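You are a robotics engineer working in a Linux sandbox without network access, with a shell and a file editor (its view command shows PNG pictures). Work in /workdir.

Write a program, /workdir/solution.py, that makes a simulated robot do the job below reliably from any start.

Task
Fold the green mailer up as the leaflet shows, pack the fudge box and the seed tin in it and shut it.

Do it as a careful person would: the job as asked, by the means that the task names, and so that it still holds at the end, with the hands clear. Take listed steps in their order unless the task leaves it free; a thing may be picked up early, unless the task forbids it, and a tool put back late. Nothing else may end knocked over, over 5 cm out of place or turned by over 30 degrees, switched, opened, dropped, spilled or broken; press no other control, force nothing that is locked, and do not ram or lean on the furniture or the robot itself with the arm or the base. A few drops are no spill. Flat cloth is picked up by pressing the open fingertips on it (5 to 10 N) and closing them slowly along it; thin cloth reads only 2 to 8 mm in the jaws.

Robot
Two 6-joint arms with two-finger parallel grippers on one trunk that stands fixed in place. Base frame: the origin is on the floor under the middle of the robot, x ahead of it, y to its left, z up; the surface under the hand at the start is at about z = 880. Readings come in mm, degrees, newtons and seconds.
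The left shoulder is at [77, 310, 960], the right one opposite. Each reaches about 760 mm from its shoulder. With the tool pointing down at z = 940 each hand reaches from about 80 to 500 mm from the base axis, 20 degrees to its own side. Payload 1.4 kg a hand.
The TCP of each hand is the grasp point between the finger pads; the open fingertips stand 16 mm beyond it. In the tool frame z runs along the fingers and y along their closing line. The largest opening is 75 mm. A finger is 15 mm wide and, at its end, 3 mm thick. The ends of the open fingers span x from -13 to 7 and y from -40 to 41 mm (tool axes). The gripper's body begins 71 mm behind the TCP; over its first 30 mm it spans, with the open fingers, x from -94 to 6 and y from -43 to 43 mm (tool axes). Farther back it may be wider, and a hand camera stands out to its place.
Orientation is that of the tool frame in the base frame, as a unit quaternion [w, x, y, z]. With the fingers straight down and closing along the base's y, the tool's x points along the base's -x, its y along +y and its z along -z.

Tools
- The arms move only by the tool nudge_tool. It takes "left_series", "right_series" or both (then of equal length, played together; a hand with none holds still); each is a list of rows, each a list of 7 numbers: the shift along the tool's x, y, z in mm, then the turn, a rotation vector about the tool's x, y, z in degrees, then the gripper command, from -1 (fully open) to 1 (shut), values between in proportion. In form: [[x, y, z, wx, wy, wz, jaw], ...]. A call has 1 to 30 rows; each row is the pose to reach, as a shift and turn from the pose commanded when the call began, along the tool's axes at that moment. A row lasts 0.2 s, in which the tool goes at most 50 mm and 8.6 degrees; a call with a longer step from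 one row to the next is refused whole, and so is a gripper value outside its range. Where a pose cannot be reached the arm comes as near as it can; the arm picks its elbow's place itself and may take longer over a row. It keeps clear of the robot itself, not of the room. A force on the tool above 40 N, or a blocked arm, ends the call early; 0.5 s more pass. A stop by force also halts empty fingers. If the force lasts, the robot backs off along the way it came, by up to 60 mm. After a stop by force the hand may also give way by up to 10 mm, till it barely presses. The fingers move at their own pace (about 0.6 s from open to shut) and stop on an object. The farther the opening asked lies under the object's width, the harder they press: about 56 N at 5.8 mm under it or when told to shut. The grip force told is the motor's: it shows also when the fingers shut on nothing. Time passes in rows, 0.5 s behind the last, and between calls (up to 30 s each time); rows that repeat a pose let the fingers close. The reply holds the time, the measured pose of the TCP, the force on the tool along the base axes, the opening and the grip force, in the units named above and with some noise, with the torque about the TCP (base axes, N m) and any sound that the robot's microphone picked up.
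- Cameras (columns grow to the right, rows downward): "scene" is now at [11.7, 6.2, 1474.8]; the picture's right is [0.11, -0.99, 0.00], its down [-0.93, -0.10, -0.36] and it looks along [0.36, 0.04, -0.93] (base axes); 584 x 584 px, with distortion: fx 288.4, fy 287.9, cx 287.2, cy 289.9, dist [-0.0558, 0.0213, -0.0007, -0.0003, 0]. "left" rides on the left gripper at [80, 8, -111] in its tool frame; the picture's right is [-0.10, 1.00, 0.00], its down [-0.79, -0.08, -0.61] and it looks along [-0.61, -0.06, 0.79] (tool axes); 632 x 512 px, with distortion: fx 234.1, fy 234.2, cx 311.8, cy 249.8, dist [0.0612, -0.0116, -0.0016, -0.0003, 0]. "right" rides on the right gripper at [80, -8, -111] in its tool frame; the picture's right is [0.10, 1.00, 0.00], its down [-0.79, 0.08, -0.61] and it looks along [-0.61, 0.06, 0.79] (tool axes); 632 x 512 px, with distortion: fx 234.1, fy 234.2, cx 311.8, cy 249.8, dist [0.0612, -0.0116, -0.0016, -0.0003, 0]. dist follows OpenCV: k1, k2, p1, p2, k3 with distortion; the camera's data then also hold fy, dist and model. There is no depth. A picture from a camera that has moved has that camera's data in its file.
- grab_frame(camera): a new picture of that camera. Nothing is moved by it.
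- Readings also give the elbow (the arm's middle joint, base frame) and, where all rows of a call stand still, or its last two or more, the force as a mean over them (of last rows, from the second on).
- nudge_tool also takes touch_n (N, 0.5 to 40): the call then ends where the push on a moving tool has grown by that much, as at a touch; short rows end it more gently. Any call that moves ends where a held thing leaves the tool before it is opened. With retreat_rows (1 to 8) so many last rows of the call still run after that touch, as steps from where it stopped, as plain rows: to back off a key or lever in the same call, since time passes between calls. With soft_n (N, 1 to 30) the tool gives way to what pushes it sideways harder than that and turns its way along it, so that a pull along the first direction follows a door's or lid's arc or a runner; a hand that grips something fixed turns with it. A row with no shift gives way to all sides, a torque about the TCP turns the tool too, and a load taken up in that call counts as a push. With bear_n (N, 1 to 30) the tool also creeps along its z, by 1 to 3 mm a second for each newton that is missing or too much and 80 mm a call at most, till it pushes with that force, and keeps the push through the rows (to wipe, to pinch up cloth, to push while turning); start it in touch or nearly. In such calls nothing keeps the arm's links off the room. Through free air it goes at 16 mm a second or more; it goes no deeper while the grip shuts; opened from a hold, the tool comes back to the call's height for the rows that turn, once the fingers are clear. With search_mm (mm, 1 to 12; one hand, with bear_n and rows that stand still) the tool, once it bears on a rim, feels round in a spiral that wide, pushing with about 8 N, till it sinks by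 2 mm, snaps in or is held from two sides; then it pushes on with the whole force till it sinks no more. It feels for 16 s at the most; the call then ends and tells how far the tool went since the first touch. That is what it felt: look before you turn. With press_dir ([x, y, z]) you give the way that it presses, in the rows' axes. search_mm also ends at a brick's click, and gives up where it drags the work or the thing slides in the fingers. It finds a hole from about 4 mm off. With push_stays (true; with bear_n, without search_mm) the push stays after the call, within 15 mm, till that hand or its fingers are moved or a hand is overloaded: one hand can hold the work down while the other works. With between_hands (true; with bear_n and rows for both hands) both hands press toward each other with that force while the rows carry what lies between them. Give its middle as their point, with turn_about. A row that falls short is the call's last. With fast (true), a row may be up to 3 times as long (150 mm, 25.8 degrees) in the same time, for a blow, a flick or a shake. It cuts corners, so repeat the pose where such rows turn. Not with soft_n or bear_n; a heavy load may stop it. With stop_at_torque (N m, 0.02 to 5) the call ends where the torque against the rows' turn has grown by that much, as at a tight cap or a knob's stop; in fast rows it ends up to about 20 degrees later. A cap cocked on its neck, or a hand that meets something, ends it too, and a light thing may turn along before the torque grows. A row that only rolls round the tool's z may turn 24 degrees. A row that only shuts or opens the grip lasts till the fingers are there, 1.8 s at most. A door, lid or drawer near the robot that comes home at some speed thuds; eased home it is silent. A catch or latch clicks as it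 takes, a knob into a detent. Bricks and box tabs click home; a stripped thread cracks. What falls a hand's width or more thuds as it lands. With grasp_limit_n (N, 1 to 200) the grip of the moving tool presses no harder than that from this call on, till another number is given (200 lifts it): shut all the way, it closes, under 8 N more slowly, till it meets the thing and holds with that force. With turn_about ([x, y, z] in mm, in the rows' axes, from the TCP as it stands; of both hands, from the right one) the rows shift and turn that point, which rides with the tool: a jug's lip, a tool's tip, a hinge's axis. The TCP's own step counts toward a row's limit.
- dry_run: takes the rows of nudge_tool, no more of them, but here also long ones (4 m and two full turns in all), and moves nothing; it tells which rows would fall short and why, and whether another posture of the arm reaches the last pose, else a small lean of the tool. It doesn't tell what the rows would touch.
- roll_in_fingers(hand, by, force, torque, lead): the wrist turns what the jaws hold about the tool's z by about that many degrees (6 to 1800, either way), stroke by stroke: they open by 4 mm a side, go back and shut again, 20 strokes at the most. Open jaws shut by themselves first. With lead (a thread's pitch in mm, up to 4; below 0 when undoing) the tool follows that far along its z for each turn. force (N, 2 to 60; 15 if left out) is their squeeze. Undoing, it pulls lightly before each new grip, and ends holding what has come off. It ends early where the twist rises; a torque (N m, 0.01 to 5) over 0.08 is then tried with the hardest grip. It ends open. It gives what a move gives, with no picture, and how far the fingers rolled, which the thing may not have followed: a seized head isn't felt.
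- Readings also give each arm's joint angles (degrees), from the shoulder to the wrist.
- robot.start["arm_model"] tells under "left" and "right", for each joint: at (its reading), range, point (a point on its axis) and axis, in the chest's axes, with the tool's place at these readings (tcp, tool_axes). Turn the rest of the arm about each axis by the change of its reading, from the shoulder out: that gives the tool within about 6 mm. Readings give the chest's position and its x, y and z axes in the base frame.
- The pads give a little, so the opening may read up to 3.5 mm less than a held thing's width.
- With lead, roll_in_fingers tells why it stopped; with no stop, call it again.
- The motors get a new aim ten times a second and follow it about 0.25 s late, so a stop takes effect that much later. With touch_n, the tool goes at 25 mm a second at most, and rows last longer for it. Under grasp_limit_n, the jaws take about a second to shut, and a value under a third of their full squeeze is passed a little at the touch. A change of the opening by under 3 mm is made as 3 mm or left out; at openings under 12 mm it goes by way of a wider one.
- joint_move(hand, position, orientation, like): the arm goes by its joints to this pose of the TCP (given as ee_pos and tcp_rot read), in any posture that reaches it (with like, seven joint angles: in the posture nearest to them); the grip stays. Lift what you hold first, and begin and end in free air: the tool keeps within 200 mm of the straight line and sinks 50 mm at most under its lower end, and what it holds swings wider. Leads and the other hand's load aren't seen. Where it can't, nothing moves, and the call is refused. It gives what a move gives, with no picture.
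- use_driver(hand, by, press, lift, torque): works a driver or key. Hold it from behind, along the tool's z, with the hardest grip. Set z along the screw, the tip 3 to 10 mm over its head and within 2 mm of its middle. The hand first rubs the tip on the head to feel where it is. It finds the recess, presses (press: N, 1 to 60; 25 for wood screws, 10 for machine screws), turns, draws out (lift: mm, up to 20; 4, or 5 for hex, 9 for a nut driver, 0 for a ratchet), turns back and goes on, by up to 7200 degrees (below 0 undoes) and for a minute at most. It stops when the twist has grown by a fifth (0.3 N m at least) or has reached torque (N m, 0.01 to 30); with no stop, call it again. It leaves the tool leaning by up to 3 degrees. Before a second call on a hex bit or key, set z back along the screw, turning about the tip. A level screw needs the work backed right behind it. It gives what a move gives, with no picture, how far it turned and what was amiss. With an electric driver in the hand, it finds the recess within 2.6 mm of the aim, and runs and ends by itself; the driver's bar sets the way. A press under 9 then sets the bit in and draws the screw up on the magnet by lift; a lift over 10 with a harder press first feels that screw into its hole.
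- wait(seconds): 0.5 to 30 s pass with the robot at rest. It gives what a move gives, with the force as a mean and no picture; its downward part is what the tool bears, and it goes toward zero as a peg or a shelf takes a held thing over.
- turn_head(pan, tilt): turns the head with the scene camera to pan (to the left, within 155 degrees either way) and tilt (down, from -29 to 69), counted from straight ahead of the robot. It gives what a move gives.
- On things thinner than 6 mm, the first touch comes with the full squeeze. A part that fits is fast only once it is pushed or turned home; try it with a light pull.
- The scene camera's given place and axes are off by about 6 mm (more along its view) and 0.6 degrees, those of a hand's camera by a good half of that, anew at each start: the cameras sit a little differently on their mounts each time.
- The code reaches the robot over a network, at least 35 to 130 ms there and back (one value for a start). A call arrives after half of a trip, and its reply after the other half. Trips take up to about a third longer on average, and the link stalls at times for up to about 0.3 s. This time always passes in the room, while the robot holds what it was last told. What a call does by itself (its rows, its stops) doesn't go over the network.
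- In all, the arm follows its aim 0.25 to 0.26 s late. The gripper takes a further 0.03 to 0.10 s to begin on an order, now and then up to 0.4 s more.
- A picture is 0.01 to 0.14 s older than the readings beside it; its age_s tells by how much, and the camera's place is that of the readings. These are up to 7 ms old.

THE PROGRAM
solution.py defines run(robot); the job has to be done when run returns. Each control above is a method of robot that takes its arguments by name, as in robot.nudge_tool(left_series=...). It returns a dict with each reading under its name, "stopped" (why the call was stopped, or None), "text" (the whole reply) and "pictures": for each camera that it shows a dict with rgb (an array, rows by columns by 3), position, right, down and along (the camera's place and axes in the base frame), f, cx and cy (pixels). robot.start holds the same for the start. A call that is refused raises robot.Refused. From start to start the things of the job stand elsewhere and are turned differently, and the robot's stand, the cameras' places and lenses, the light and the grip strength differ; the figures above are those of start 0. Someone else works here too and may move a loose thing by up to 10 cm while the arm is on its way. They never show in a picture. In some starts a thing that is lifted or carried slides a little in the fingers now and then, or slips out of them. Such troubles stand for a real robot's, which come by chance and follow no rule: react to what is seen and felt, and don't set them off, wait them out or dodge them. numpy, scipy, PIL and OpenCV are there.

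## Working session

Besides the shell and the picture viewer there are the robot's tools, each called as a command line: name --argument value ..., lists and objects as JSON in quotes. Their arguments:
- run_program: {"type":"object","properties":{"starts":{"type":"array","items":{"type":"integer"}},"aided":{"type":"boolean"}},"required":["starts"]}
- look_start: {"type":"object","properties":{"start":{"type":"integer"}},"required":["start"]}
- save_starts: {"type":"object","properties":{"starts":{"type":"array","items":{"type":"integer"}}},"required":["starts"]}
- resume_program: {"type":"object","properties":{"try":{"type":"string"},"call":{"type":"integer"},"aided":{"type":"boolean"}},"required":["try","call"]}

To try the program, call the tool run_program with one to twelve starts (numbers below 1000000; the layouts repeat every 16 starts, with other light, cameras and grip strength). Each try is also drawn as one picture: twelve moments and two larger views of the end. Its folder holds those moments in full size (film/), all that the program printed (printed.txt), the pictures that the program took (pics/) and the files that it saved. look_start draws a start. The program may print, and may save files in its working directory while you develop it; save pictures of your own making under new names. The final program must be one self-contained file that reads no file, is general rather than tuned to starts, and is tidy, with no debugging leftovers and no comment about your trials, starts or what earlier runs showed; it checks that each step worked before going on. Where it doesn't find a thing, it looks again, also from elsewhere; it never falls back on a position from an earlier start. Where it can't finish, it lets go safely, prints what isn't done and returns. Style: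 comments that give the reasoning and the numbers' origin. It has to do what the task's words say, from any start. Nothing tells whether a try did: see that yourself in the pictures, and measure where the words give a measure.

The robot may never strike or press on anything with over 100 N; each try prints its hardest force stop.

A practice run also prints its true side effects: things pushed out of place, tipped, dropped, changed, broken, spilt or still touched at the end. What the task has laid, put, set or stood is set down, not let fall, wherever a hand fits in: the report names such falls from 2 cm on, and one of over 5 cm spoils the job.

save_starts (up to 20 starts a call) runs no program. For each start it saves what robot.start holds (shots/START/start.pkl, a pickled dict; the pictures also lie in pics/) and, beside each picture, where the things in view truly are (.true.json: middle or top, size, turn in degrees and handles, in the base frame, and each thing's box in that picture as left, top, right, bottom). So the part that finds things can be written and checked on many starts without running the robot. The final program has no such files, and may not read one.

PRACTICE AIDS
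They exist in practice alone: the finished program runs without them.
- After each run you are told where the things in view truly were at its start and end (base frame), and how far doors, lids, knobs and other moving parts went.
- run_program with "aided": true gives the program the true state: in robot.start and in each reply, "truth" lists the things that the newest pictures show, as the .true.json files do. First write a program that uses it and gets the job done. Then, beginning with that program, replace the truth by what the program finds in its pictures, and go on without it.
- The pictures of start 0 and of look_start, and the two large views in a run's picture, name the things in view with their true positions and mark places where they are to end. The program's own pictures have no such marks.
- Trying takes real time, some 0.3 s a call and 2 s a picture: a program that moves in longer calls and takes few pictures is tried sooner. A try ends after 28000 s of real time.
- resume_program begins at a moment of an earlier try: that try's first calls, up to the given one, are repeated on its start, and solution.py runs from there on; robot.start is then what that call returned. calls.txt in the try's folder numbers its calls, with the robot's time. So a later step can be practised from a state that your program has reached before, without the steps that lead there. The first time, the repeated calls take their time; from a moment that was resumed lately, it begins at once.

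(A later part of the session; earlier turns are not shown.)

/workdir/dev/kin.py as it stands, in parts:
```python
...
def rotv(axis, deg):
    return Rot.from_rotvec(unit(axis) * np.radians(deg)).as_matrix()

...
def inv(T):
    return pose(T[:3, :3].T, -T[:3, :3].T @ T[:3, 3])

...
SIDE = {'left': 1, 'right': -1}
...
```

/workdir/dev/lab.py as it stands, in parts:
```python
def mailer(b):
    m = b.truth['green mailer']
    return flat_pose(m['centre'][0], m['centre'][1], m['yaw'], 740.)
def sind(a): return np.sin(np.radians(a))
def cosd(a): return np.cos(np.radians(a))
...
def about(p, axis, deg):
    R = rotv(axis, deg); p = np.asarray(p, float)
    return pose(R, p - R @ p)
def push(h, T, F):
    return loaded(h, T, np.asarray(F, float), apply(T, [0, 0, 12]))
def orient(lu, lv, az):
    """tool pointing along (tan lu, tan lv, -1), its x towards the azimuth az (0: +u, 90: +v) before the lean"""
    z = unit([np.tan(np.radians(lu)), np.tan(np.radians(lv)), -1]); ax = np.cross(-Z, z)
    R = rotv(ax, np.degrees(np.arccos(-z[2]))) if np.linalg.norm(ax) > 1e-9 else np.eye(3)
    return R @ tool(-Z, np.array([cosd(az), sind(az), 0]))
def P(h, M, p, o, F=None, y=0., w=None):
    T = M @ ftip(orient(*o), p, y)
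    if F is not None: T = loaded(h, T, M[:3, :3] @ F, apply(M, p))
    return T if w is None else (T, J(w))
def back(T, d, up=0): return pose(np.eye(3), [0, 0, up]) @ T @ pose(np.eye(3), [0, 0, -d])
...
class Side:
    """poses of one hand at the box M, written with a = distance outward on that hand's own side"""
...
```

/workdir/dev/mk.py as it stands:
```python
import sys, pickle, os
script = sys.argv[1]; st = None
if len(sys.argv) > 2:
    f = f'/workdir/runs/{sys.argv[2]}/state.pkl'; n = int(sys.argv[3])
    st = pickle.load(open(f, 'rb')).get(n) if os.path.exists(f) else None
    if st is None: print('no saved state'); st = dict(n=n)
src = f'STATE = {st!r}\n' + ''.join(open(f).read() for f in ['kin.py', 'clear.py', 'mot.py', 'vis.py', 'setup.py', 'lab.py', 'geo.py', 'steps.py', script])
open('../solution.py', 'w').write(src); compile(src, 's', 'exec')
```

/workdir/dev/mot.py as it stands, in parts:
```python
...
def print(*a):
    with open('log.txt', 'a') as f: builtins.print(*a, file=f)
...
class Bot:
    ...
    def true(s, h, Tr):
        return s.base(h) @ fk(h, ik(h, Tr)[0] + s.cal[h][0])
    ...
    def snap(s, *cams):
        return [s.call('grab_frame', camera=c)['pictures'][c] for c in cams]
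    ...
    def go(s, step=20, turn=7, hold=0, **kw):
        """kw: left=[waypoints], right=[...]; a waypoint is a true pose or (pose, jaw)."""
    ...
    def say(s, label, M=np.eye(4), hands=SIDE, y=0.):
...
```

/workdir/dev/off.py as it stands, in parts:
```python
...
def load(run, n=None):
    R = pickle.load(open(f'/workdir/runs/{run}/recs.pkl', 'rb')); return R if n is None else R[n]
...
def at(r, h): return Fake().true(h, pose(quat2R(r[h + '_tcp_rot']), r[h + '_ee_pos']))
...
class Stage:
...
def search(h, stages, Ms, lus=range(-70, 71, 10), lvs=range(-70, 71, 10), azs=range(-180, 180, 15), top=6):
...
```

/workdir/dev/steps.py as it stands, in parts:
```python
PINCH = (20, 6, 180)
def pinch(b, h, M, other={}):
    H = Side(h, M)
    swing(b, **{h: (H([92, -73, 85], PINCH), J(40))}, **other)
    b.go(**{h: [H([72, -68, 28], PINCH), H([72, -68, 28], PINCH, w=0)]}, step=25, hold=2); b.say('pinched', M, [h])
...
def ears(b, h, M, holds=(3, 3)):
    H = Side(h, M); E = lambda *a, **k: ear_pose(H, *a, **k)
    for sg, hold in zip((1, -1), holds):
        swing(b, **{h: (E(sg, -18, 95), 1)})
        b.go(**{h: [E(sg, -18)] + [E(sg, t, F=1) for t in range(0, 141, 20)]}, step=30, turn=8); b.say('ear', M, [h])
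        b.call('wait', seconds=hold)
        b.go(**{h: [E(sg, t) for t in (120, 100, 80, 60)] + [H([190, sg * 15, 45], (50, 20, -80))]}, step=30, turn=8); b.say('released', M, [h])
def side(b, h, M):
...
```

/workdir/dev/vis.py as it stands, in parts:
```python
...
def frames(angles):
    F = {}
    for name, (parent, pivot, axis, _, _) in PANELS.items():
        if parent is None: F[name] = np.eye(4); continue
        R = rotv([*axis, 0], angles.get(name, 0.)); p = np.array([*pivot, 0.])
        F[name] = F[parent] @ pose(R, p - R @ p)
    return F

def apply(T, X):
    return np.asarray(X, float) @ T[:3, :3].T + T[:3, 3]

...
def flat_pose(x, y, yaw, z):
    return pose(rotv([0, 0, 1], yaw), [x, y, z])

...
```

View /workdir/start0/pics/000_scene.png

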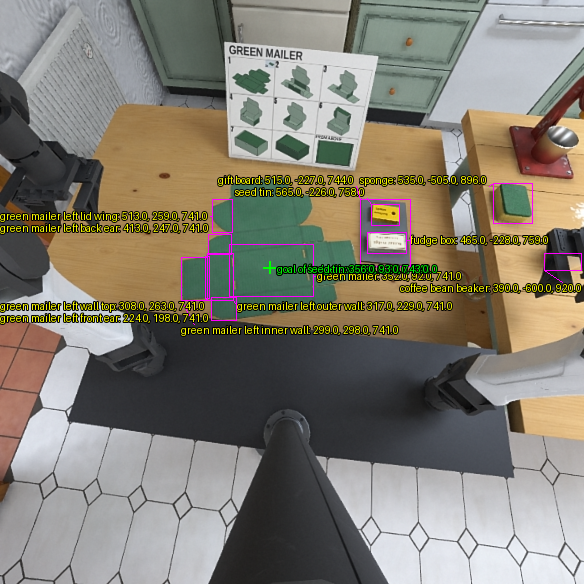

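```bash
cd /workdir; ls runs; ls runs/028_start0 runs/028_start0/film runs/028_start0/pics; cat runs/028_start0/log.txt | sed -E 's/ [A-Z]+=-?[01]\.[0-9]//g' | cut -c1-260; ls v | tail -30
```

```text
002_start0
003_start0
003_start12
004_start0
005_start0
006_start0
006_start12
006_start13
006_start4
007_start0
008_start0
009_start0
010_start0
011_start0
012_start0
013_start0
014_start0
015_start0
016_start0
017_start0
018_start0
019_start0
020_start0
021_start0
022_start0
023_start0
024_start0
025_start0
026_start0
027_start0
028_start0
runs/028_start0:
calls.txt
film
film.png
log.txt
pics
printed.txt
recs.pkl
solution.py
state.pkl

runs/028_start0/film:
00_219s.png
01_219s.png
02_233s.png
03_233s.png
04_245s.png
05_245s.png
06_262s.png
07_262s.png
08_276s.png
09_276s.png
10_285s.png
11_285s.png

runs/028_start0/pics:
251_left.json
251_left.png
[176 245.4] held M[349, 114, 742] -89.0 0 LBE=-6.1 LLW=19.5 L=10.9 RBE=-6.1
[177 249.4] back l:[-188.5  136.6  120.2] d[-1.5 -0.2 -0.3] F[ 3 -6  2] w0.0 M[349, 114, 742] -89.0 0 FW=83.2 LLW=19.3
[180 255.6] pinched r:[ 72.6 -68.5  27.7] d[-0.6  0.5  0.3] F[ 2 -1  0] w2.0 M[351, 110, 742] -91.0 0 BW=78.6 FW=84.9 LLW=19.2
[181 257.2] moved r:[ 74.4 -71.   27. ] d[ 4.5 -2.5 -4.9] F[-4  0  9] w2.0 M[388, 112, 742] -92.0 0 BW=76.3 FW=85.1 LLW=19.2
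   gaps arm/plate/joint [259. 250.   1.]
[183 261.6] ear l:[-71.7  32.7  29.9] d[-0.6  2.2  3.2] F[-1 -2 -1] w0.0 M[387, 112, 742] -91.0 0 BW=75.4 FW=85.0 LBE=134.0 LLW=19.2
[185 268.6] released l:[-189.3   15.    43.7] d[-0.7  0.   1.3] F[ 2 -4  2] w0.0 M[388, 112, 742] -92.0 0 FW=84.9 LBE=77.1 LLW=19.2
[187 272.3] ear l:[-73.5 -33.9  28.7] d[ 1.4 -1.6  3.1] F[ 1 -1  0] w0.0 M[390, 110, 742] -93.0 0 BW=75.2 FW=84.8 LBE=77.0 LFE=143.4
[189 275.9] released l:[-190.   -15.9   43.8] d[-0.   0.9  1.2] F[ 4 -3  2] w0.0 M[390, 110, 742] -93.0 0 FW=84.8 LBE=77.0 LFE=77.6 LLW=19.2
[190 277.3] rolled l:[-264.5  -15.6    4.8] d[-0.5  0.6  1.2] F[ 3 -4  2] w0.0 r:[ 75.6 -65.3  33.7] d[ 1.9 -1.2 -1.9] F[ 1 -1  2] w2.0 M[392, 108, 754] -93.0 5 BW=75.2 FW=84.4 LBE=77.0 LFE=77.6 RWT=2.7
[192 280.3] side up l:[-95.8 -15.8 111.9] d[0.5 0.2 2.2] F[-3  4 -1] w0.0 M[391, 104, 742] -94.0 0 FW=85.2 LBE=90.3 LFE=89.7 LIW=6.4 LLW=19.1 LOW=90.1 LWT=7.2
[193 281.5] roll (73, 100) l:[-91.8 -16.1  81.5] d[-2.3 -0.  -3.2] F[-1  1  4] w63.4 M[391, 104, 741] -94.0 0 FW=85.2 LBE=93.5 LFE=90.0 LIW=14.5 LLW=19.1 LOW=90.4 LWT=29.0
[194 283.0] roll (60, 76) l:[-83.1 -16.4  60.4] d[-4.8  0.4 -3.5] F[-1  2  2] w60.5 M[391, 104, 741] -94.0 0 BW=73.3 FW=85.2 LBE=96.7 LFE=90.0 LIW=35.5 LLW=19.1 LOW=90.4 LWT=45.9
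[195 284.0] roll (60, 60) l:[-82.1 -16.2  49. ] d[-5.7 -0.  -4.7] F[-1 -3  5] w57.6 M[391, 104, 741] -94.0 0 BW=73.4 FW=85.2 LBE=94.6 LFE=92.0 LIW=66.3 LLW=19.1 LOW=90.5 LWT=34.8
[196 284.8] roll (63, 45) l:[-80.8 -16.2  42.1] d[-7.7 -0.1 -8.9] F[-6  1 15] w51.3 M[391, 104, 741] -94.0 0 BW=73.6 FW=85.0 LBE=94.1 LFE=105.6 LIW=88.6 LLW=19.1 LOW=91.4 LWT=23.9
a.png
all0.png
all1.png
all2.png
```

View /workdir/runs/028_start0/film.png

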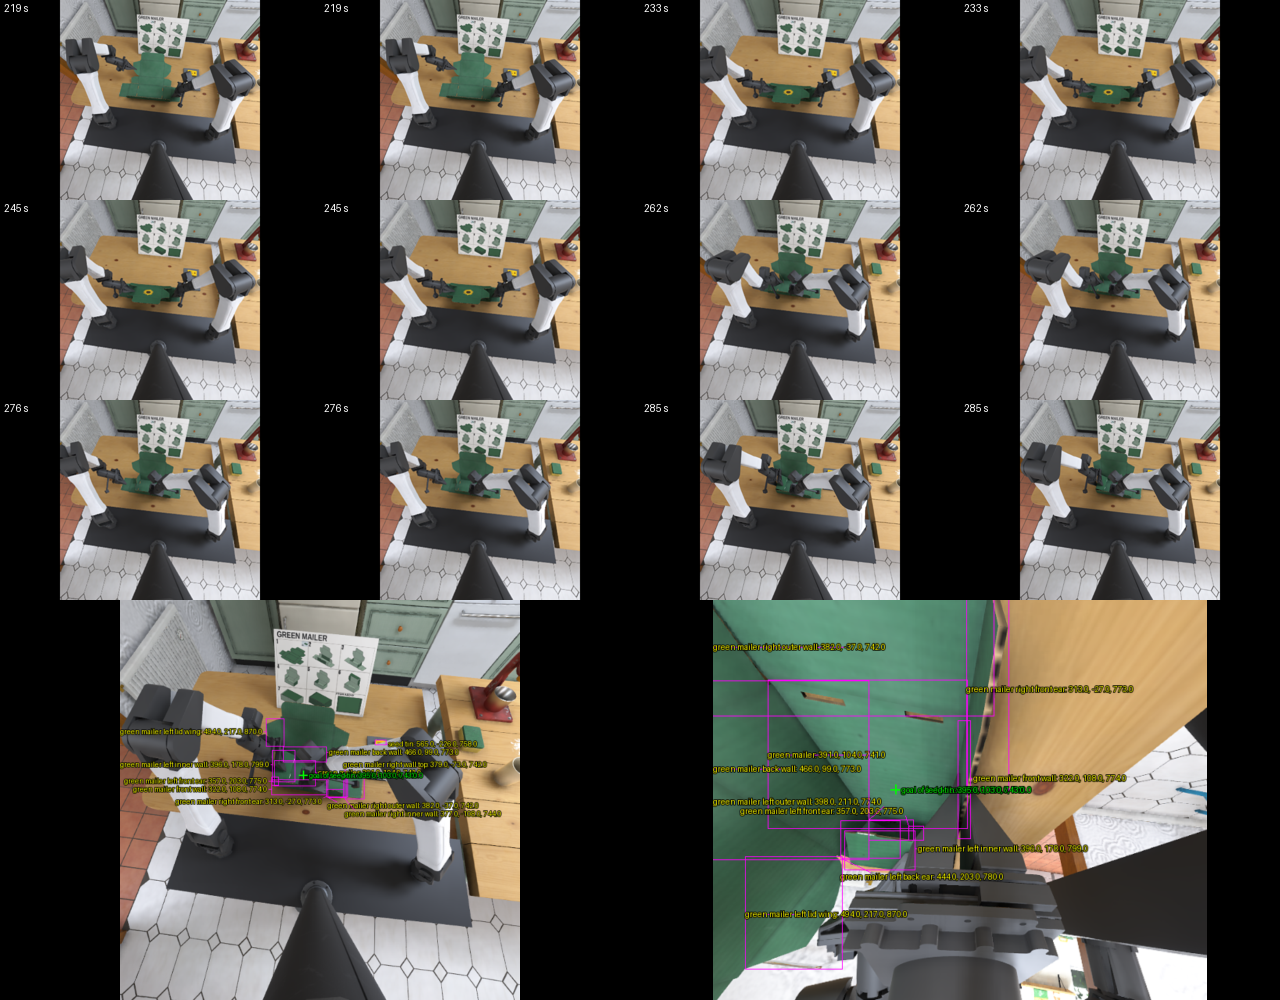

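```bash
cd /workdir; cat dev/mont.py; python3 - <<'E'
import pickle
s=pickle.load(open('shots/0/start.pkl','rb'))
print(s.keys())
import json,glob
print(glob.glob('shots/0/*')); 
for f in glob.glob('shots/0/pics/*scene*.true.json'): print(open(f).read()[:3000])
E
cat runs/028_start0/printed.txt | head -50; tail -5 runs/028_start0/calls.txt
```

```text
import sys
from PIL import Image, ImageDraw
out=sys.argv[1]; cols=int(sys.argv[2]); sc=float(sys.argv[3]); fs=sys.argv[4:]
ims=[Image.open(f).convert('RGB') for f in fs]
w=int(max(i.width for i in ims)*sc); h=int(max(i.height for i in ims)*sc)
rows=(len(ims)+cols-1)//cols
W=Image.new('RGB',(w*cols,h*rows))
for k,(im,f) in enumerate(zip(ims,fs)):
    im=im.resize((int(im.width*sc),int(im.height*sc)),Image.LANCZOS)
    ImageDraw.Draw(im).text((3,3),f.split('/')[-1],fill=(255,0,255))
    W.paste(im,(w*(k%cols),h*(k//cols)))
W.save(out)
dict_keys(['stopped', 'text', 't', 'left_ee_pos', 'left_tcp_rot', 'left_force', 'left_ft_torque', 'left_width', 'left_finger_force', 'left_joint angles', 'left_elbow', 'right_ee_pos', 'right_tcp_rot', 'right_force', 'right_ft_torque', 'right_width', 'right_finger_force', 'right_joint angles', 'right_elbow', 'chest position', 'chest axes', 'head pan, tilt', 'pictures', 'arm_model'])
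['shots/0/start.pkl', 'shots/0/pics']
{"time_s": 0.0, "things": [{"name": "green mailer", "centre": [352.0, 92.0, 741.0], "size": [216.0, 133.0, 3.0], "yaw": -76.0, "tilt": 0, "foot_top_z": [740.0, 743.0], "box": [229, 244, 313, 296]}, {"name": "fudge box", "centre": [465.0, -228.0, 759.0], "size": [105.0, 50.0, 20.0], "yaw": 94.0, "tilt": 0, "foot_top_z": [749.0, 769.0], "box": [367, 232, 406, 253]}, {"name": "green mailer inside", "top": [356.0, 93.0, 743.0], "size": [172.0, 106.0], "yaw": -76.0}, {"name": "seed tin", "centre": [565.0, -226.0, 758.0], "size": [80.0, 52.0, 19.0], "yaw": 87.0, "tilt": 0, "foot_top_z": [749.0, 768.0], "box": [371, 204, 399, 225]}, {"name": "coffee bean beaker", "centre": [390.0, -600.0, 920.0], "size": [72.0, 72.0, 80.0], "yaw": 90.0, "tilt": 0, "foot_top_z": [880.0, 960.0], "box": [544, 253, 581, 270]}, {"name": "sponge", "centre": [535.0, -505.0, 896.0], "corners": [[489.0, -533.0, 883.0], [579.0, -536.0, 883.0], [581.0, -477.0, 883.0], [491.0, -473.0, 897.0]], "top_z": 912.0, "box": [493, 183, 532, 223]}, {"name": "green mailer left inner wall", "centre": [299.0, 298.0, 741.0], "handles": [[293.0, 321.0, 741.0]], "moves": "turns", "axis": [0.97, 0.25, 0.0], "pivot": [307.0, 267.0, 741.0], "now": 0.0, "shut_open": [90.0, 0.0], "box": [181, 257, 207, 300]}, {"name": "green mailer left wall top", "centre": [308.0, 263.0, 741.0], "moves": "turns", "axis": [0.97, 0.25, 0.0], "pivot": [309.0, 260.0, 741.0], "now": 0.0, "shut_open": [90.0, 0.0], "box": [205, 256, 209, 298]}, {"name": "green mailer left outer wall", "centre": [317.0, 229.0, 741.0], "moves": "turns", "axis": [0.97, 0.25, 0.0], "pivot": [325.0, 197.0, 741.0], "now": 0.0, "shut_open": [90.0, 0.0], "box": [207, 253, 233, 300]}, {"name": "green mailer left back ear", "centre": [413.0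, 247.0, 741.0], "handles": [[403.0, 270.0, 741.0]], "moves": "turns", "axis": [0.97, 0.25, 0.0], "pivot": [423.0, 219.0, 741.0], "now": 0.0, "shut_open": [90.0, 0.0], "box": [208, 234, 231, 254]}, {"name": "green mailer left front ear", "centre": [224.0, 198.0, 741.0], "handles": [[222.0, 223.0, 741.0]], "moves": "turns", "axis": [0.97, 0.25, 0.0], "pivot": [229.0, 169.0, 741.0], "now": -0.0, "shut_open": [90.0, 0.0], "box": [211, 297, 236, 320]}, {"name": "green mailer left lid wing", "centre": [513.0, 259.0, 741.0], "handles": [[521.0, 286.0, 741.0]], "moves": "turns", "axis": [0.97, 0.25, 0.0], "pivot": [517.0, 235.0, 741.0], "now": 0.0, "shut_open": [90.0, 0.0], "box": [212, 199, 232, 232]}, {"name": "gift board", "centre": [515.0, -227.0, 744.0], "size": [140.0, 220.0, 9.0], "yaw": 91.0, "tilt": 0, "foot_top_z": [740.0, 749.0], "box": [360, 199, 410, 266]}]}
193 281.5 s nudge_tool
194 283.0 s nudge_tool
195 284.0 s nudge_tool
196 284.8 s nudge_tool
197 284.9 s grab_frame
```

```bash
cd /workdir/dev; cat > e23.py <<'E'

def run(robot):
    b = Bot(robot); M = mailer(b); K = Side('left', M); H = Side('right', M); EAR = (0, 29, -90)
    b.go(left=[K([175, 15, 95], (20, 29, -90), w=45), K([110, 15, 85], EAR, w=45), K([110, 25, 25], EAR, w=45)], step=30)
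    b.go(left=[K([107, 25, 25], EAR, w=0)], hold=3); b.say('ear pinched', M, ['left'])
    A = M @ about([0, 66.5, 1.5], U, 15) @ inv(M) @ K([105, 25, 25], EAR)
    b.go(left=[A, push('left', A, [0, 0, -15])], right=[H([72, -68, 28], PINCH, w=0)] * 3 + [H([72, -68, 28], PINCH, w=40)] * 2 + [H([92, -73, 85], PINCH, w=40)], step=30, turn=6); b.say('upright', M)
    ears(b, 'right', M, (0.5, 0.5)); M = mailer(b); H = Side('right', M); h = 'right'
    def one(c, lam, F=(0, 0), w=0.): return H([c[0], -15, c[1]], rotv(V, -lam) @ orient(0, 12, -90), [F[0], 0, F[1]], w=w)
    def jaws(I, O, F):
        I, O = np.array(I, float), np.array(O, float)
        return one((I + O) / 2, np.degrees(np.arctan2(I[1] - O[1], O[0] - I[0])), F, np.linalg.norm(I - O))
    b.go(right=[one((270, 60), 50), one((265, 30), 50)], step=30)
    b.go(left=[A, M @ about([-108, 0, 0], V, -13) @ inv(M) @ A], hold=1); b.say('rolled', M)
    b.go(right=[one((222, 30), 50)]); b.say('under', M, [h])
    arc = lambda t, r=112: (108.4 + r * cosd(t) + 4 * sind(t), 1.5 + r * sind(t) - 4 * cosd(t))
    b.go(left=[A, push('left', A, [0, 0, -15])], right=[one(arc(t), 50 - max(t - 80, 0) / 4, (-sind(t), cosd(t))) for t in (20, 30, 40, 55, 70, 85, 98)], step=30); b.say('side up', M)
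    for I, O, F in (((73, 100), (118, 56), (-1.5, -1)), ((60, 76), (111, 43), (0, -2)), ((60, 60), (111, 33), (0, -2)), ((63, 45), (110, 25), (0, -2)), ((80, 26), (110, 19), (0, -1))):
        stop = b.go(**{h: [jaws(I, O, F)]}, step=12); b.say(f'roll {I}', M, [h])
        if b.ang.get(h + ' inner wall', 0) - b.ang.get(h + ' wall top', 0) > 50: b.snap(h); return
    b.snap(h)
    b.go(**{h: [one((105, 20), 0, w=11)]}, step=8, hold=1); b.say('closed', M, [h])
    b.go(**{h: [one((105, 20), 0, w=0)]}, hold=2); b.say('squeezed', M, [h]); b.snap(h)
    b.go(**{h: [one((100, 20), 0, w=40), one((100, 90), 0, w=40)]}, hold=1); b.say('off', M, [h]); b.snap(h)
E
python3 mk.py e23.py 028_start0 189
```

```text
(no output)
```

resume_program --try "028_start0" --call 189 --aided true

```text
start 0: the program ran to its end; ended at 317 s after 26 calls; force stops 0; side effects: gift box left back ear is still touched; picture: runs/029_start0/film.png
truly, at the start (base frame, mm): green mailer middle [352.0, 92.0, 741.0], turned -76.0 degrees; fudge box middle [465.0, -228.0, 759.0], turned 94.0 degrees; green mailer inside top [356.0, 93.0, 743.0], turned -76.0 degrees; seed tin middle [565.0, -226.0, 758.0], turned 87.0 degrees; coffee bean beaker middle [390.0, -600.0, 920.0], turned 90.0 degrees; sponge middle [535.0, -505.0, 896.0]; green mailer left inner wall middle [299.0, 298.0, 741.0], turned to 0.0 degrees (shut 90.0, open 0.0); green mailer left wall top middle [308.0, 263.0, 741.0], turned to 0.0 degrees (shut 90.0, open 0.0); green mailer left outer wall middle [317.0, 229.0, 741.0], turned to 0.0 degrees (shut 90.0, open 0.0); green mailer left back ear middle [413.0, 247.0, 741.0], turned to 0.0 degrees (shut 90.0, open 0.0); green mailer left front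 ear middle [224.0, 198.0, 741.0], turned to -0.0 degrees (shut 90.0, open 0.0); green mailer left lid wing middle [513.0, 259.0, 741.0], turned to 0.0 degrees (shut 90.0, open 0.0); gift board middle [515.0, -227.0, 744.0], turned 91.0 degrees
truly, at the end (base frame, mm): green mailer middle [466.0, 80.0, 742.0], turned -57.0 degrees; fudge box middle [465.0, -228.0, 759.0], turned 94.0 degrees; green mailer inside top [470.0, 82.0, 743.0], turned -57.0 degrees; seed tin middle [565.0, -227.0, 758.0], turned 87.0 degrees; green mailer left back ear middle [439.0, 207.0, 776.0], turned to 55.7 degrees (shut 90.0, open 0.0); green mailer left outer wall middle [390.0, 198.0, 742.0], turned to 0.4 degrees (shut 90.0, open 0.0); green mailer left wall top middle [370.0, 228.0, 742.0], turned to 0.0 degrees (shut 90.0, open 0.0); green mailer left front ear middle [370.0, 153.0, 776.0], turned to 73.4 degrees (shut 90.0, open 0.0); green mailer left inner wall middle [351.0, 258.0, 742.0], turned to 0.0 degrees (shut 90.0, open 0.0); green mailer front wall middle [408.0, 42.0, 774.0], turned to 84.0 degrees (shut 90.0, open 0.0); green mailer left lid wing middle [468.0, 224.0, 873.0], turned to 19.1 degrees (shut 90.0, open 0.0); green mailer right front ear middle [490.0, -30.0, 776.0], turned to 88.6 degrees (shut 90.0, open 0.0); green mailer back wall middle [526.0, 119.0, 774.0], turned to 81.6 degrees (shut 90.0, open 0.0); green mailer lid middle [539.0, 127.0, 870.0], turned to -1.0 degrees (shut 90.0, open 0.0); green mailer right outer wall middle [543.0, -38.0, 742.0], turned to 0.4 degrees (shut 90.0, open 0.0); green mailer right wall top middle [563.0, -69.0, 742.0], turned to -0.1 degrees (shut 90.0, open 0.0)
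truly, parts that move: green mailer left inner wall turns from 90 (shut) to 0 (open) degrees: 0 at the start, -0.1 to 0 on the way, 0 at the end; green mailer left wall top turns from 90 (shut) to 0 (open) degrees: 0 at the start, -0.1 to 0 on the way, 0 at the end; green mailer left outer wall turns from 90 (shut) to 0 (open) degrees: 0 at the start, 0 to 0.7 on the way, 0.4 at the end; green mailer left back ear turns from 90 (shut) to 0 (open) degrees: 0 at the start, -6.1 to 134.4 on the way, 55.7 at the end; green mailer left front ear turns from 90 (shut) to 0 (open) degrees: -0 at the start, -0.8 to 143.5 on the way, 73.4 at the end; green mailer left lid wing turns from 90 (shut) to 0 (open) degrees: 0 at the start, 0 to 19.5 on the way, 19.1 at the end; green mailer right wall top turns from 90 (shut) to 0 (open) degrees: -0.1 at the start, -0.1 to -0.1 on the way, -0.1 at the end; green mailer right inner wall turns from 90 (shut) to 0 (open) degrees: 0.5 at the start, 0.5 to 0.5 on the way, 0.5 at the end
```

```bash
cd /workdir; cat > dev/lg <<'E'
#!/bin/bash
d=${1:-$(ls -d /workdir/runs/* | tail -1)}; echo $d; cat $d/log.txt | sed -E 's/ [A-Z]+=-?[01]\.[0-9]//g' | cut -c1-300
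E
chmod +x dev/lg; dev/lg
```

```text
/workdir/runs/029_start0
[191 280.5] ear pinched l:[-106.2   23.8   24. ] d[-0.8  1.2  1. ] F[ 0 -2  0] w2.0 M[390, 110, 742] -93.0 0 BW=75.2 FW=84.8 LBE=88.9 LFE=77.6 LLW=19.2
   near l 8 rack/front ear L:-4@7 rack/front:-5@7
[192 282.7] upright l:[-104.7   24.9   17.9] d[ -5.7 -39.7 -27.4] F[-3 -3 27] w2.0 r:[ 92.2 -72.5  83.1] d[-0.2 -0.5  1.9] F[-1 -1 -1] w40.1 M[391, 109, 741] -94.0 0 BW=73.3 FW=86.5 LBE=89.5 LFE=77.4 LLW=19.2
   near r 9 rack/wing R:-11@4
   near r 14 rack/front ear R:3@11
[194 288.6] ear r:[73.4 34.8 35.4] d[-1.9  0.2 -1.7] F[ 3 -2  2] w0.0 M[401, 103, 741] -89.0 0 BW=73.8 FW=86.3 LBE=85.8 LFE=73.6 LLW=19.1
   near r 9 rack/front ear R:2@0
[196 292.3] released r:[192.   14.1  44.5] d[-2.   0.9  0.5] F[-1 -1 -4] w0.0 M[401, 103, 741] -89.0 0 BW=73.9 LBE=85.8 LFE=73.6 LLW=19.1
   gaps arm/plate/joint [247.  29.  24.]
   >> ["right hand out of reach, approached as far as the arm can: row 2 (row 2: the arm would meet the robot's body; short by 13.0 mm and 3.0 degrees)"]
   gaps arm/plate/joint [136.  35.  28.]
[198 295.9] ear r:[ 75.2 -32.5  31.9] d[-2.5 -3.2 -0.1] F[3 1 3] w0.0 M[401, 103, 741] -89.0 0 BW=73.9 FW=86.4 LBE=85.8 LFE=73.5 LLW=19.1 RFE=165.2
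[200 299.0] released r:[190.8 -15.   44. ] d[-0.8 -0.   1. ] F[-1  3 -3] w0.0 M[401, 103, 741] -89.0 0 BW=73.9 LBE=85.7 LFE=73.5 LLW=19.1 RFE=88.8
   near l 6 rack/front:-1@0 rack/front ear L:0@0
[202 302.6] rolled l:[-112.8   31.6   24.1] d[ -0.7 -14.9 -11.6] F[1 0 5] w2.0 r:[266.3 -14.4  31.5] d[-1.3 -0.6 -1.5] F[ 0 -2  2] w0.0 M[475, 84, 742] -54.0 0 BW=70.2 FW=84.0 LBE=48.9 LFE=73.4 LLW=19.1 RFE=88.7
[203 303.9] under r:[221.6 -14.8  31.6] d[ 0.4 -0.2 -1.6] F[0 1 1] w0.0 M[475, 84, 742] -54.0 0 BW=70.2 FW=84.0 LBE=48.8 LFE=73.4 LLW=19.1 RFE=88.7
[204 306.0] side up l:[-103.5   20.9   15.9] d[-14.8 -38.8 -25.3] F[0 2 7] w2.2 r:[ 94.1 -17.3 116.4] d[ 1.3  2.  -2.2] F[ 2 -3  1] w0.0 M[467, 80, 742] -57.0 0 BW=81.2 FW=83.8 LBE=56.0 LFE=73.4 LLW=19.1 RFE=88.6
[205 307.2] roll (73, 100) r:[ 95.1 -17.2  79.4] d[-0.5  1.4 -1.3] F[ 2 -3  1] w62.7 M[467, 80, 742] -57.0 0 BW=81.2 FW=83.8 LBE=56.0 LFE=73.4 LLW=19.1 RFE=88.6
[206 308.7] roll (60, 76) r:[ 87.5 -16.7  58.1] d[ 1.4  0.2 -2.3] F[ 2 -3  2] w59.7 M[467, 80, 742] -57.0 0 BW=81.3 FW=83.8 LBE=55.9 LFE=73.4 LLW=19.1 RFE=88.6
[207 310.0] roll (60, 60) r:[ 87.4 -16.8  45.4] d[ 1.4  0.3 -2.2] F[ 2 -3  0] w56.8 M[466, 80, 742] -57.0 0 BW=81.4 FW=83.8 LBE=55.9 LFE=73.4 LLW=19.1 RFE=88.6
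[208 311.4] roll (63, 45) r:[ 88.5 -17.1  34.5] d[ 1.2  0.6 -2.3] F[ 2 -3  0] w50.7 M[466, 80, 742] -57.0 0 BW=81.4 FW=83.8 LBE=55.8 LFE=73.4 LLW=19.1 RFE=88.6
[209 312.4] roll (80, 26) r:[ 95.1 -15.8  22.7] d[ 1.1  0.1 -1.3] F[ 2 -4  1] w30.8 M[466, 80, 742] -57.0 0 BW=81.5 FW=83.8 LBE=55.8 LFE=73.4 LLW=19.1 RFE=88.6
[211 313.7] closed r:[104.2 -15.6  22.1] d[ 0.8  0.6 -2.1] F[ 3 -3  0] w10.7 M[466, 80, 742] -57.0 0 BW=81.5 FW=83.8 LBE=55.8 LFE=73.4 LLW=19.1 RFE=88.6
[212 315.1] squeezed r:[104.5 -15.2  22. ] d[ 0.5  0.2 -2. ] F[ 2 -3  0] w0.0 M[466, 80, 742] -57.0 0 BW=81.6 FW=83.8 LBE=55.8 LFE=73.4 LLW=19.1 RFE=88.6
[214 317.0] off r:[ 99.7 -15.5  88.8] d[0.3 0.5 1.2] F[ 1 -1  0] w40.0 M[466, 80, 742] -57.0 0 BW=81.6 FW=84.0 LBE=55.7 LFE=73.4 LLW=19.1 RFE=88.6
```

```bash
cd /workdir/dev; python3 - <<'E'
exec(open('off.py').read())
R=load('029_start0'); M=flat_pose(390,110,-93,740)
for n in (190,191,192,194,200,201,202,204):
    r=R[n]; T=inv(M)@at(r,'left'); print(n, (T@[0,0,16,1])[:3], 'z',(100*T[:3,2]).round(), 'y',(100*T[:3,1]).round(), 'pitch', round(np.degrees(np.arctan2(T[1,2],-T[2,2])),1), r['left_force'], r['left_ft_torque'], r['left_width'], r['left_finger_force'], r['left_joint angles'])
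E
cd ..; ls runs/029_start0/film; python3 dev/mont.py v/a.png 3 0.75 runs/029_start0/film/0[2468]*.png runs/029_start0/film/1[01]*.png
```

```text
190 [-107.6   23.6   23.9] z [  1.  48. -88.] y [-100.    0.   -1.] pitch 28.9 [-3.9, 2.2, 1.9] [-0.07, -0.03, 0.02] 44.9 0.0 [14.9, 22.4, 0.0, 131.3, -2.3, 94.6, 7.8]
191 [-106.2   23.8   24. ] z [  1.  49. -87.] y [-100.    1.   -0.] pitch 29.1 [-2.3, 0.3, 0.4] [0.09, 0.02, -0.04] 2.0 55.8 [15.2, 22.4, 0.0, 131.2, -2.3, 94.8, 7.8]
192 [-104.7   24.9   17.9] z [  1.  72. -69.] y [-100.    2.    1.] pitch 46.0 [-2.7, 3.6, 27.3] [-0.03, 1.27, -0.46] 2.0 56.0 [17.8, 22.9, 0.0, 148.5, -36.6, 99.4, 6.8]
194 [-103.7   29.3   21. ] z [  1.  73. -68.] y [-100.   -0.   -1.] pitch 47.3 [-4.5, 2.9, 22.8] [-0.19, 0.11, -0.12] 2.0 56.4 [17.9, 22.9, 0.0, 148.7, -38.0, 99.8, 8.2]
200 [-103.6   29.5   21.1] z [  1.  74. -68.] y [-100.   -0.   -1.] pitch 47.4 [-4.6, 3.1, 23.7] [-0.27, 0.26, -0.23] 2.0 56.2 [17.9, 22.9, 0.0, 148.6, -38.1, 99.8, 8.2]
201 [-103.6   29.5   21.1] z [  1.  74. -68.] y [-100.   -0.   -1.] pitch 47.4 [-4.1, 2.6, 24.0] [-0.16, 0.29, -0.2] 2.0 56.0 [17.9, 22.9, 0.0, 148.6, -38.1, 99.8, 8.2]
202 [-108.3   35.    24.1] z [ 16.  75. -64.] y [-97.   2. -22.] pitch 49.7 [0.0, -0.9, 5.2] [0.09, -0.13, 0.02] 2.0 55.8 [9.7, 24.3, 0.0, 150.8, -45.5, 85.5, 10.9]
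204 [-98.3  25.   15.9] z [  2.  72. -70.] y [-100.   -4.   -6.] pitch 45.9 [2.3, 0.0, 7.3] [-0.59, -0.75, 0.19] 2.2 56.1 [17.9, 23.5, 0.0, 148.4, -37.0, 98.9, 12.0]
00_228s.png
01_245s.png
02_245s.png
03_262s.png
04_262s.png
05_276s.png
06_276s.png
07_292s.png
08_292s.png
09_309s.png
10_309s.png
11_317s.png
```

View /workdir/v/a.png

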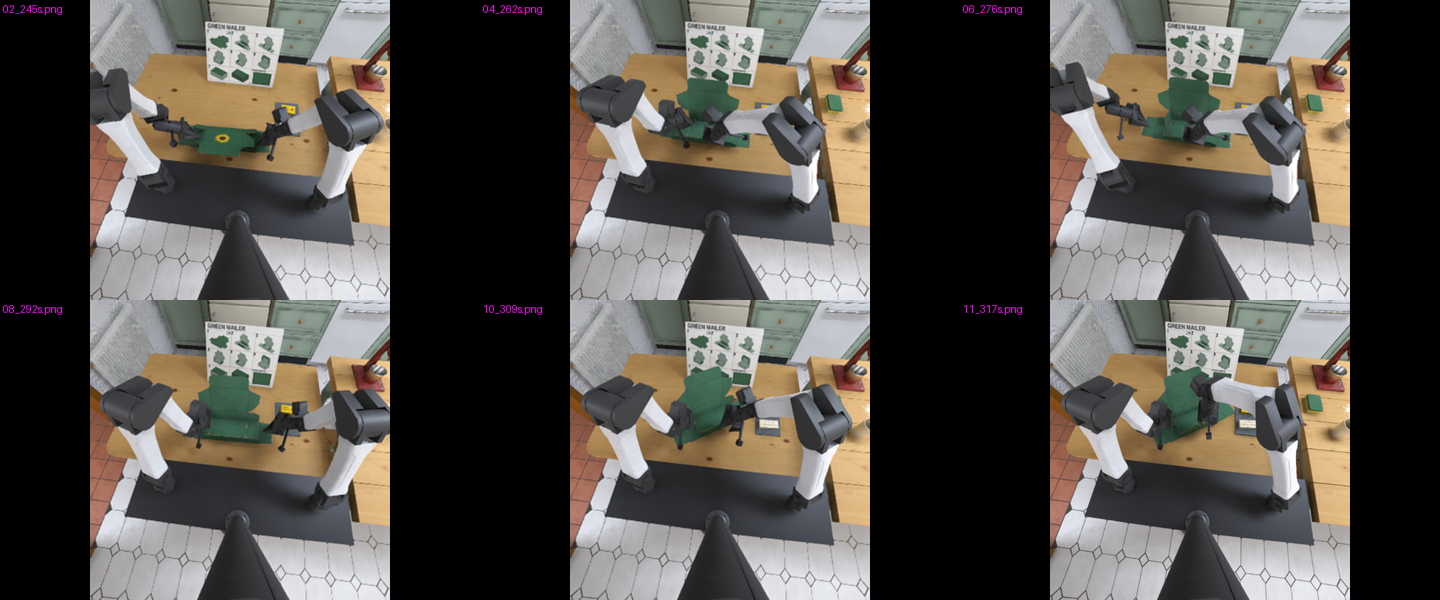

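```bash
cd /workdir/dev; dev=1; ./lg ../runs/025_start0 | tail -8; cat > e24.py <<'E'

def run(robot):
    b = Bot(robot); M = mailer(b); L = lambda *a, **k: P('left', M, *a, **k); b.loud = True
    def lid(a, l, u=-100, v=205, off=-7, F=0, o=(55, 15, -45)): return L(apply(frames({'back': a, 'lid': l})['lid'], [u, v, off]), o, F * np.array([0, -sind(a + l), cosd(a + l)]))
    def wall(a, F=0): return lid(a, 0, -80, 120, -7, F, (40, 10, -45))
    b.go(left=[lid(138, 8, -90, 165, F=2, o=(48, 12, -45)), wall(140, 3)], step=25); b.say('on wall', M, ['left'])
    b.go(left=[wall(150, 3.5)], step=10); b.say('150', M, ['left'])
    b.go(left=[wall(160, 4)], step=10, hold=5); b.say('160', M, ['left']); b.snap('left'); b.say('seen', M, [])
    b.loud = False
    b.go(left=[wall(140), lid(125, 3, -90, 165, o=(48, 12, -45))] + [lid(a, 3) for a in (110, 90, 70)] + [lid(70, 3, -190)], step=25); b.say('back', M, ['left'])
    b.go(right=[back(b.at('right'), 0, 100)], step=40)
    pinch(b, 'right', M)
    M = flat_pose(390, 115, -90, 740.); K = Side('right', M)
    b.go(right=[K([72, -68, 28], PINCH), K([72, -68, 28], PINCH, [0, 0, -6])], step=12); b.say('moved', M, ['right']); M = mailer(b)
    ears(b, 'left', M, (0.5, 0.5)); side(b, 'left', mailer(b))
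E
python3 mk.py e24.py 025_start0 175
```

```text
[169 224.6] arc 80 l:[-99.5  87.7 134.6] d[-0.  -3.   2.2] F[-2  5 -2] w0.0 M[349, 113, 751] -89.0 4 BW=81.6 LLW=22.0 L=2.7
[170 225.6] arc 100 l:[-101.    36.3  131.2] d[ 0.8 -3.7  2.1] F[-2  6 -2] w0.0 M[349, 113, 747] -89.0 3 LLW=21.8 L=4.4
[171 226.6] arc 120 l:[-100.3   -9.8  111.2] d[-0.5 -3.9  0.7] F[-2  4 -2] w0.0 M[349, 113, 742] -89.0 0 LLW=19.6 L=5.2
[172 227.4] arc 130 l:[-100.2  -28.9   95.5] d[-0.9 -4.1 -0.1] F[-1  2  3] w0.0 M[349, 113, 742] -89.0 0 LLW=19.5 L=5.2
   gaps arm/plate/joint [291.  48.  34.]
[173 228.2] arc 138 l:[-99.9 -42.   81.4] d[-1.4 -4.1 -1.7] F[-2  2  5] w0.0 M[349, 113, 742] -89.0 0 LLW=19.5 L=13.0 RBE=-2.1
[175 232.8] held l:[-100.   -42.4   81.3] d[-1.3 -3.7 -1.6] F[0 1 3] w0.0 r:[180.4 -27.5  -7. ] d[ 28.5  -4.6 -22.6] F[ 7 -1 30] w0.0 M[349, 113, 742] -89.0 0 LBE=-5.8 LLW=19.5 L=11.0 RBE=-5.8
[176 236.1] back l:[-99.9 146.4 112.3] d[-0.1  0.1  1.1] F[ 1 -6  1] w0.0 M[349, 113, 742] -89.0 0 BW=76.1 LLW=19.3
```

resume_program --try "025_start0" --call 175 --aided true

```text
start 0: the program ran to its end; ended at 271 s after 24 calls; force stops 0; side effects: gift box front is still touched; gift box left inner is still touched; picture: runs/030_start0/film.png
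truly, at the start (base frame, mm): green mailer middle [352.0, 92.0, 741.0], turned -76.0 degrees; fudge box middle [465.0, -228.0, 759.0], turned 94.0 degrees; green mailer inside top [356.0, 93.0, 743.0], turned -76.0 degrees; seed tin middle [565.0, -226.0, 758.0], turned 87.0 degrees; coffee bean beaker middle [390.0, -600.0, 920.0], turned 90.0 degrees; sponge middle [535.0, -505.0, 896.0]; green mailer left inner wall middle [299.0, 298.0, 741.0], turned to 0.0 degrees (shut 90.0, open 0.0); green mailer left wall top middle [308.0, 263.0, 741.0], turned to 0.0 degrees (shut 90.0, open 0.0); green mailer left outer wall middle [317.0, 229.0, 741.0], turned to 0.0 degrees (shut 90.0, open 0.0); green mailer left back ear middle [413.0, 247.0, 741.0], turned to 0.0 degrees (shut 90.0, open 0.0); green mailer left front ear middle [224.0, 198.0, 741.0], turned to -0.0 degrees (shut 90.0, open 0.0); green mailer left lid wing middle [513.0, 259.0, 741.0], turned to 0.0 degrees (shut 90.0, open 0.0); gift board middle [515.0, -227.0, 744.0], turned 91.0 degrees
truly, at the end (base frame, mm): green mailer middle [391.0, 102.0, 741.0], turned -94.0 degrees; fudge box middle [465.0, -228.0, 759.0], turned 94.0 degrees; green mailer inside top [395.0, 102.0, 743.0], turned -94.0 degrees; seed tin middle [565.0, -226.0, 758.0], turned 87.0 degrees; green mailer left wall top middle [399.0, 208.0, 810.0], turned to 23.0 degrees (shut 90.0, open 0.0); green mailer left inner wall middle [396.0, 175.0, 808.0], turned to 75.5 degrees (shut 90.0, open 0.0); green mailer left front ear middle [359.0, 206.0, 775.0], turned to 97.0 degrees (shut 90.0, open 0.0); green mailer left outer wall middle [399.0, 210.0, 774.0], turned to 90.8 degrees (shut 90.0, open 0.0); green mailer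 right front ear middle [313.0, -28.0, 773.0], turned to -0.7 degrees (shut 90.0, open 0.0); green mailer left back ear middle [447.0, 202.0, 781.0], turned to 93.8 degrees (shut 90.0, open 0.0); green mailer front wall middle [322.0, 107.0, 774.0], turned to 85.2 degrees (shut 90.0, open 0.0); green mailer right outer wall middle [382.0, -38.0, 742.0], turned to 0.7 degrees (shut 90.0, open 0.0); green mailer right wall top middle [379.0, -74.0, 742.0], turned to 1.2 degrees (shut 90.0, open 0.0); green mailer back wall middle [469.0, 97.0, 772.0], turned to 70.7 degrees (shut 90.0, open 0.0); green mailer left lid wing middle [502.0, 215.0, 868.0], turned to 19.0 degrees (shut 90.0, open 0.0); green mailer right inner wall middle [377.0, -109.0, 744.0], turned to 0.5 degrees (shut 90.0, open 0.0)
truly, parts that move: green mailer left inner wall turns from 90 (shut) to 0 (open) degrees: 0 at the start, -0.1 to 75.5 on the way, 75.5 at the end; green mailer left wall top turns from 90 (shut) to 0 (open) degrees: 0 at the start, -0.1 to 34.4 on the way, 23 at the end; green mailer left outer wall turns from 90 (shut) to 0 (open) degrees: 0 at the start, 0 to 90.8 on the way, 90.8 at the end; green mailer left back ear turns from 90 (shut) to 0 (open) degrees: 0 at the start, -12.8 to 132.9 on the way, 93.8 at the end; green mailer left front ear turns from 90 (shut) to 0 (open) degrees: -0 at the start, -0.8 to 143.2 on the way, 97 at the end; green mailer left lid wing turns from 90 (shut) to 0 (open) degrees: 0 at the start, 0 to 19.5 on the way, 19 at the end; green mailer right wall top turns from 90 (shut) to 0 (open) degrees: -0.1 at the start, -0.1 to 2.5 on the way, 1.2 at the end; green mailer right inner wall turns from 90 (shut) to 0 (open) degrees: 0.5 at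 the start, 0.5 to 0.5 on the way, 0.5 at the end
```

```bash
/workdir/dev/lg
```

```text
/workdir/runs/030_start0
   near l 4 rack/wing L:-8@3
[176 234.2] on wall l:[-77.4  26.1  41. ] d[-5.  -2.7 -6.2] F[ 0 -1  5] w0.0 M[349, 113, 742] -89.0 0 BW=138.1 LBE=-6.2 LLW=19.2 L=2.2 RBE=-6.2
   near l 2 finger/back:-2@1 finger/lid:-1@1 finger/wing L:0@1 finger/back ear L:0@1
[177 235.2] 150 l:[-76.5  26.7  36.1] d[-7.  -9.4 -9.5] F[-3  3  6] w0.0 M[349, 113, 742] -89.0 0 BW=140.1 LBE=-7.4 LLW=19.2 RBE=-7.4
   near l 6 finger/back:2@0 finger/wing L:-4@5 finger/back ear L:-3@5
[178 237.1] 160 l:[-75.4  26.7  32. ] d[ -9.3 -13.6 -14.4] F[0 3 9] w0.0 M[349, 113, 742] -89.0 0 BW=142.3 LBE=-12.7 LLW=19.2 RBE=-12.7
[179 237.1] seen M[349, 113, 742] -89.0 0 BW=142.3 LBE=-12.8 LLW=19.2 RBE=-12.8
[180 240.6] back l:[-189.6  118.   128.6] d[-0.4 -1.   0.7] F[ 4 -5  1] w0.0 M[344, 115, 742] -87.0 0 FW=83.1 LLW=19.1
[183 246.6] pinched r:[ 72.9 -68.6  27.9] d[-0.9  0.6  0.1] F[0 0 2] w2.0 M[352, 108, 741] -91.0 0 BW=77.3 FW=84.6 LLW=19.0
[184 248.3] moved r:[ 74.3 -70.6  27.3] d[ 4.6 -3.  -5.1] F[ 1 -2  9] w2.0 M[389, 111, 742] -92.0 0 BW=74.9 FW=84.8 LLW=19.0
   gaps arm/plate/joint [255. 244.   0.]
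[186 252.8] ear l:[-71.8  32.9  30. ] d[-0.5  2.   3.1] F[-1  1 -3] w0.0 M[388, 111, 742] -92.0 0 BW=75.8 FW=85.0 LBE=132.9 LLW=19.0
[188 256.4] released l:[-189.5   15.6   44.8] d[-0.5 -0.6  0.2] F[ 3 -3  1] w0.0 M[388, 111, 742] -92.0 0 FW=84.9 LBE=70.3 LLW=19.0
[190 260.1] ear l:[-73.3 -33.7  29.3] d[ 1.1 -1.8  2.5] F[-1  3 -2] w0.0 M[391, 108, 742] -93.0 0 BW=75.7 FW=84.8 LBE=70.2 LFE=143.2
[192 263.2] released l:[-189.9  -15.6   42.1] d[-0.1  0.6  2.9] F[0 0 0] w0.0 M[391, 108, 742] -93.0 0 FW=84.8 LBE=70.2 LFE=76.0 LLW=19.0
[193 264.6] rolled l:[-264.8  -15.5    5.7] d[-0.2  0.5  0.3] F[ 3 -3  2] w0.0 r:[ 73.9 -65.9  33.6] d[ 1.5 -1.7 -1.4] F[-4  1  2] w2.0 M[392, 107, 753] -93.0 5 BW=75.7 FW=84.5 LBE=70.2 LFE=75.9 ROW=2.0 RWT=2.5
[195 267.6] side up l:[-96.7 -15.5 112.2] d[ 1.5 -0.1  1.8] F[-2  4 -1] w0.0 M[391, 102, 742] -94.0 0 FW=85.3 LBE=90.4 LFE=89.7 LIW=6.5 LLW=19.0 LOW=90.1 LWT=7.3
[196 268.8] roll (73, 100) l:[-92.6 -16.1  81.2] d[-1.5  0.  -3. ] F[-2  1  3] w63.6 M[391, 102, 741] -94.0 0 FW=85.3 LBE=94.2 LFE=90.0 LIW=14.8 LLW=19.0 LOW=90.4 LWT=29.2
[197 270.4] roll (60, 76) l:[-83.1 -16.   59.9] d[-4.8 -0.1 -3. ] F[-2  4  2] w60.5 M[391, 102, 741] -94.0 0 BW=70.5 FW=85.3 LBE=95.2 LFE=90.0 LIW=48.7 LLW=19.0 LOW=90.4 LWT=34.4
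[198 271.4] roll (60, 60) l:[-81.3 -15.9  50.1] d[-6.4 -0.3 -5.8] F[-1 -3  6] w57.6 M[391, 102, 741] -94.0 0 BW=70.7 FW=85.2 LBE=93.8 LFE=97.0 LIW=75.4 LLW=19.0 LOW=90.8 LWT=23.0
```

```bash
cd /workdir/dev; cat > p8.py <<'E'
exec(open('off.py').read()); exec(open('steps.py').read())
Ms=[flat_pose(390,100,-90,740),flat_pose(390,170,-90,740)]
ang={'front':84,'back':76,'front ear L':77,'back ear L':77,'front ear R':77,'back ear R':88,'wing L':19}
a2=dict(ang,back=92)
print('ear pinch R'); search('right',[Stage([108,30,48],ang,('back ear R',),w=35.),Stage([105,20,36],a2,('back ear R',),w=5.)],Ms,range(-40,41,10),range(-10,41,10),[-120,-105,-90,-75,-60,60,75,90,105,120],top=8)
# front ear, right hand
def stages(h,sg):
    out=[]; s=-SIDE[h]; c='L' if h=='left' else 'R'; name=('front' if sg<0 else 'back')+' ear '+c
    for th,r in ((-18,95),(-18,47),(30,47),(70,47),(110,47),(150,47)):
        d = np.array([cosd(th), -sg * sind(th), 0]); n = np.array([sind(th), sg * cosd(th), 0]); p=np.array([105, sg * 68.5, 31]) + r * d + 7 * n
        a={'front':84,'back':76,'wing L':19,name:max(th,0)}
        if sg<0: a['back ear '+c]=77
        out.append(Stage([s*p[0],p[1],p[2]],a,(name,)))
    return out
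print('front ear R'); search('right',stages('right',-1),Ms,range(-60,1,10),range(-30,31,10),range(-180,180,15))
print('front ear L'); search('left',stages('left',-1),Ms,range(0,61,10),range(-30,31,10),range(-180,180,15))
E
time python3 p8.py
```

```text
ear pinch R
(19, 10, 40, -90) finger:18@1 rack:20@1
(19, 0, 40, -60) rack:19@1 finger:20@1
(19, -10, 40, -60) rack:19@1 finger:18@1
(18, 20, 40, -120) camera:25@0 finger:20@1 rack:17@1
(18, 10, 40, -60) rack:18@1 finger:22@1
(18, 10, 40, -75) finger:20@1 rack:18@1
(18, 0, 40, -75) finger:18@1 rack:18@1
(17, 20, 40, -90) finger:22@1 rack:17@1
front ear R
(32, -20, -10, 15) rack:40@4 finger:31@5
(32, -20, -10, 0) joint:43@5 rack:37@4 finger:32@4
(32, -20, -10, -15) joint:37@5 rack:35@4 finger:31@4
(31, -30, -10, 15) rack:38@4 finger:31@4
(31, -30, -10, 0) rack:36@4 finger:30@4
(31, -40, -10, 15) finger:30@4 rack:35@5
front ear L
(32, 20, -10, -165) joint:35@0 rack:35@4 finger:31@4
(31, 20, -10, 0) joint:36@5 rack:32@5 finger:30@4
(31, 10, -10, -165) rack:40@3 finger:31@3 wrist4:31@4
(29, 30, 0, -150) rack:30@3 finger:28@5 plate:39@0
(29, 20, 0, -15) rack:35@5 finger:28@5
(29, 20, 0, -150) rack:36@3 finger:29@5 plate:36@0
real	0m3.546s
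user	0m3.603s
sys	0m0.052s
```

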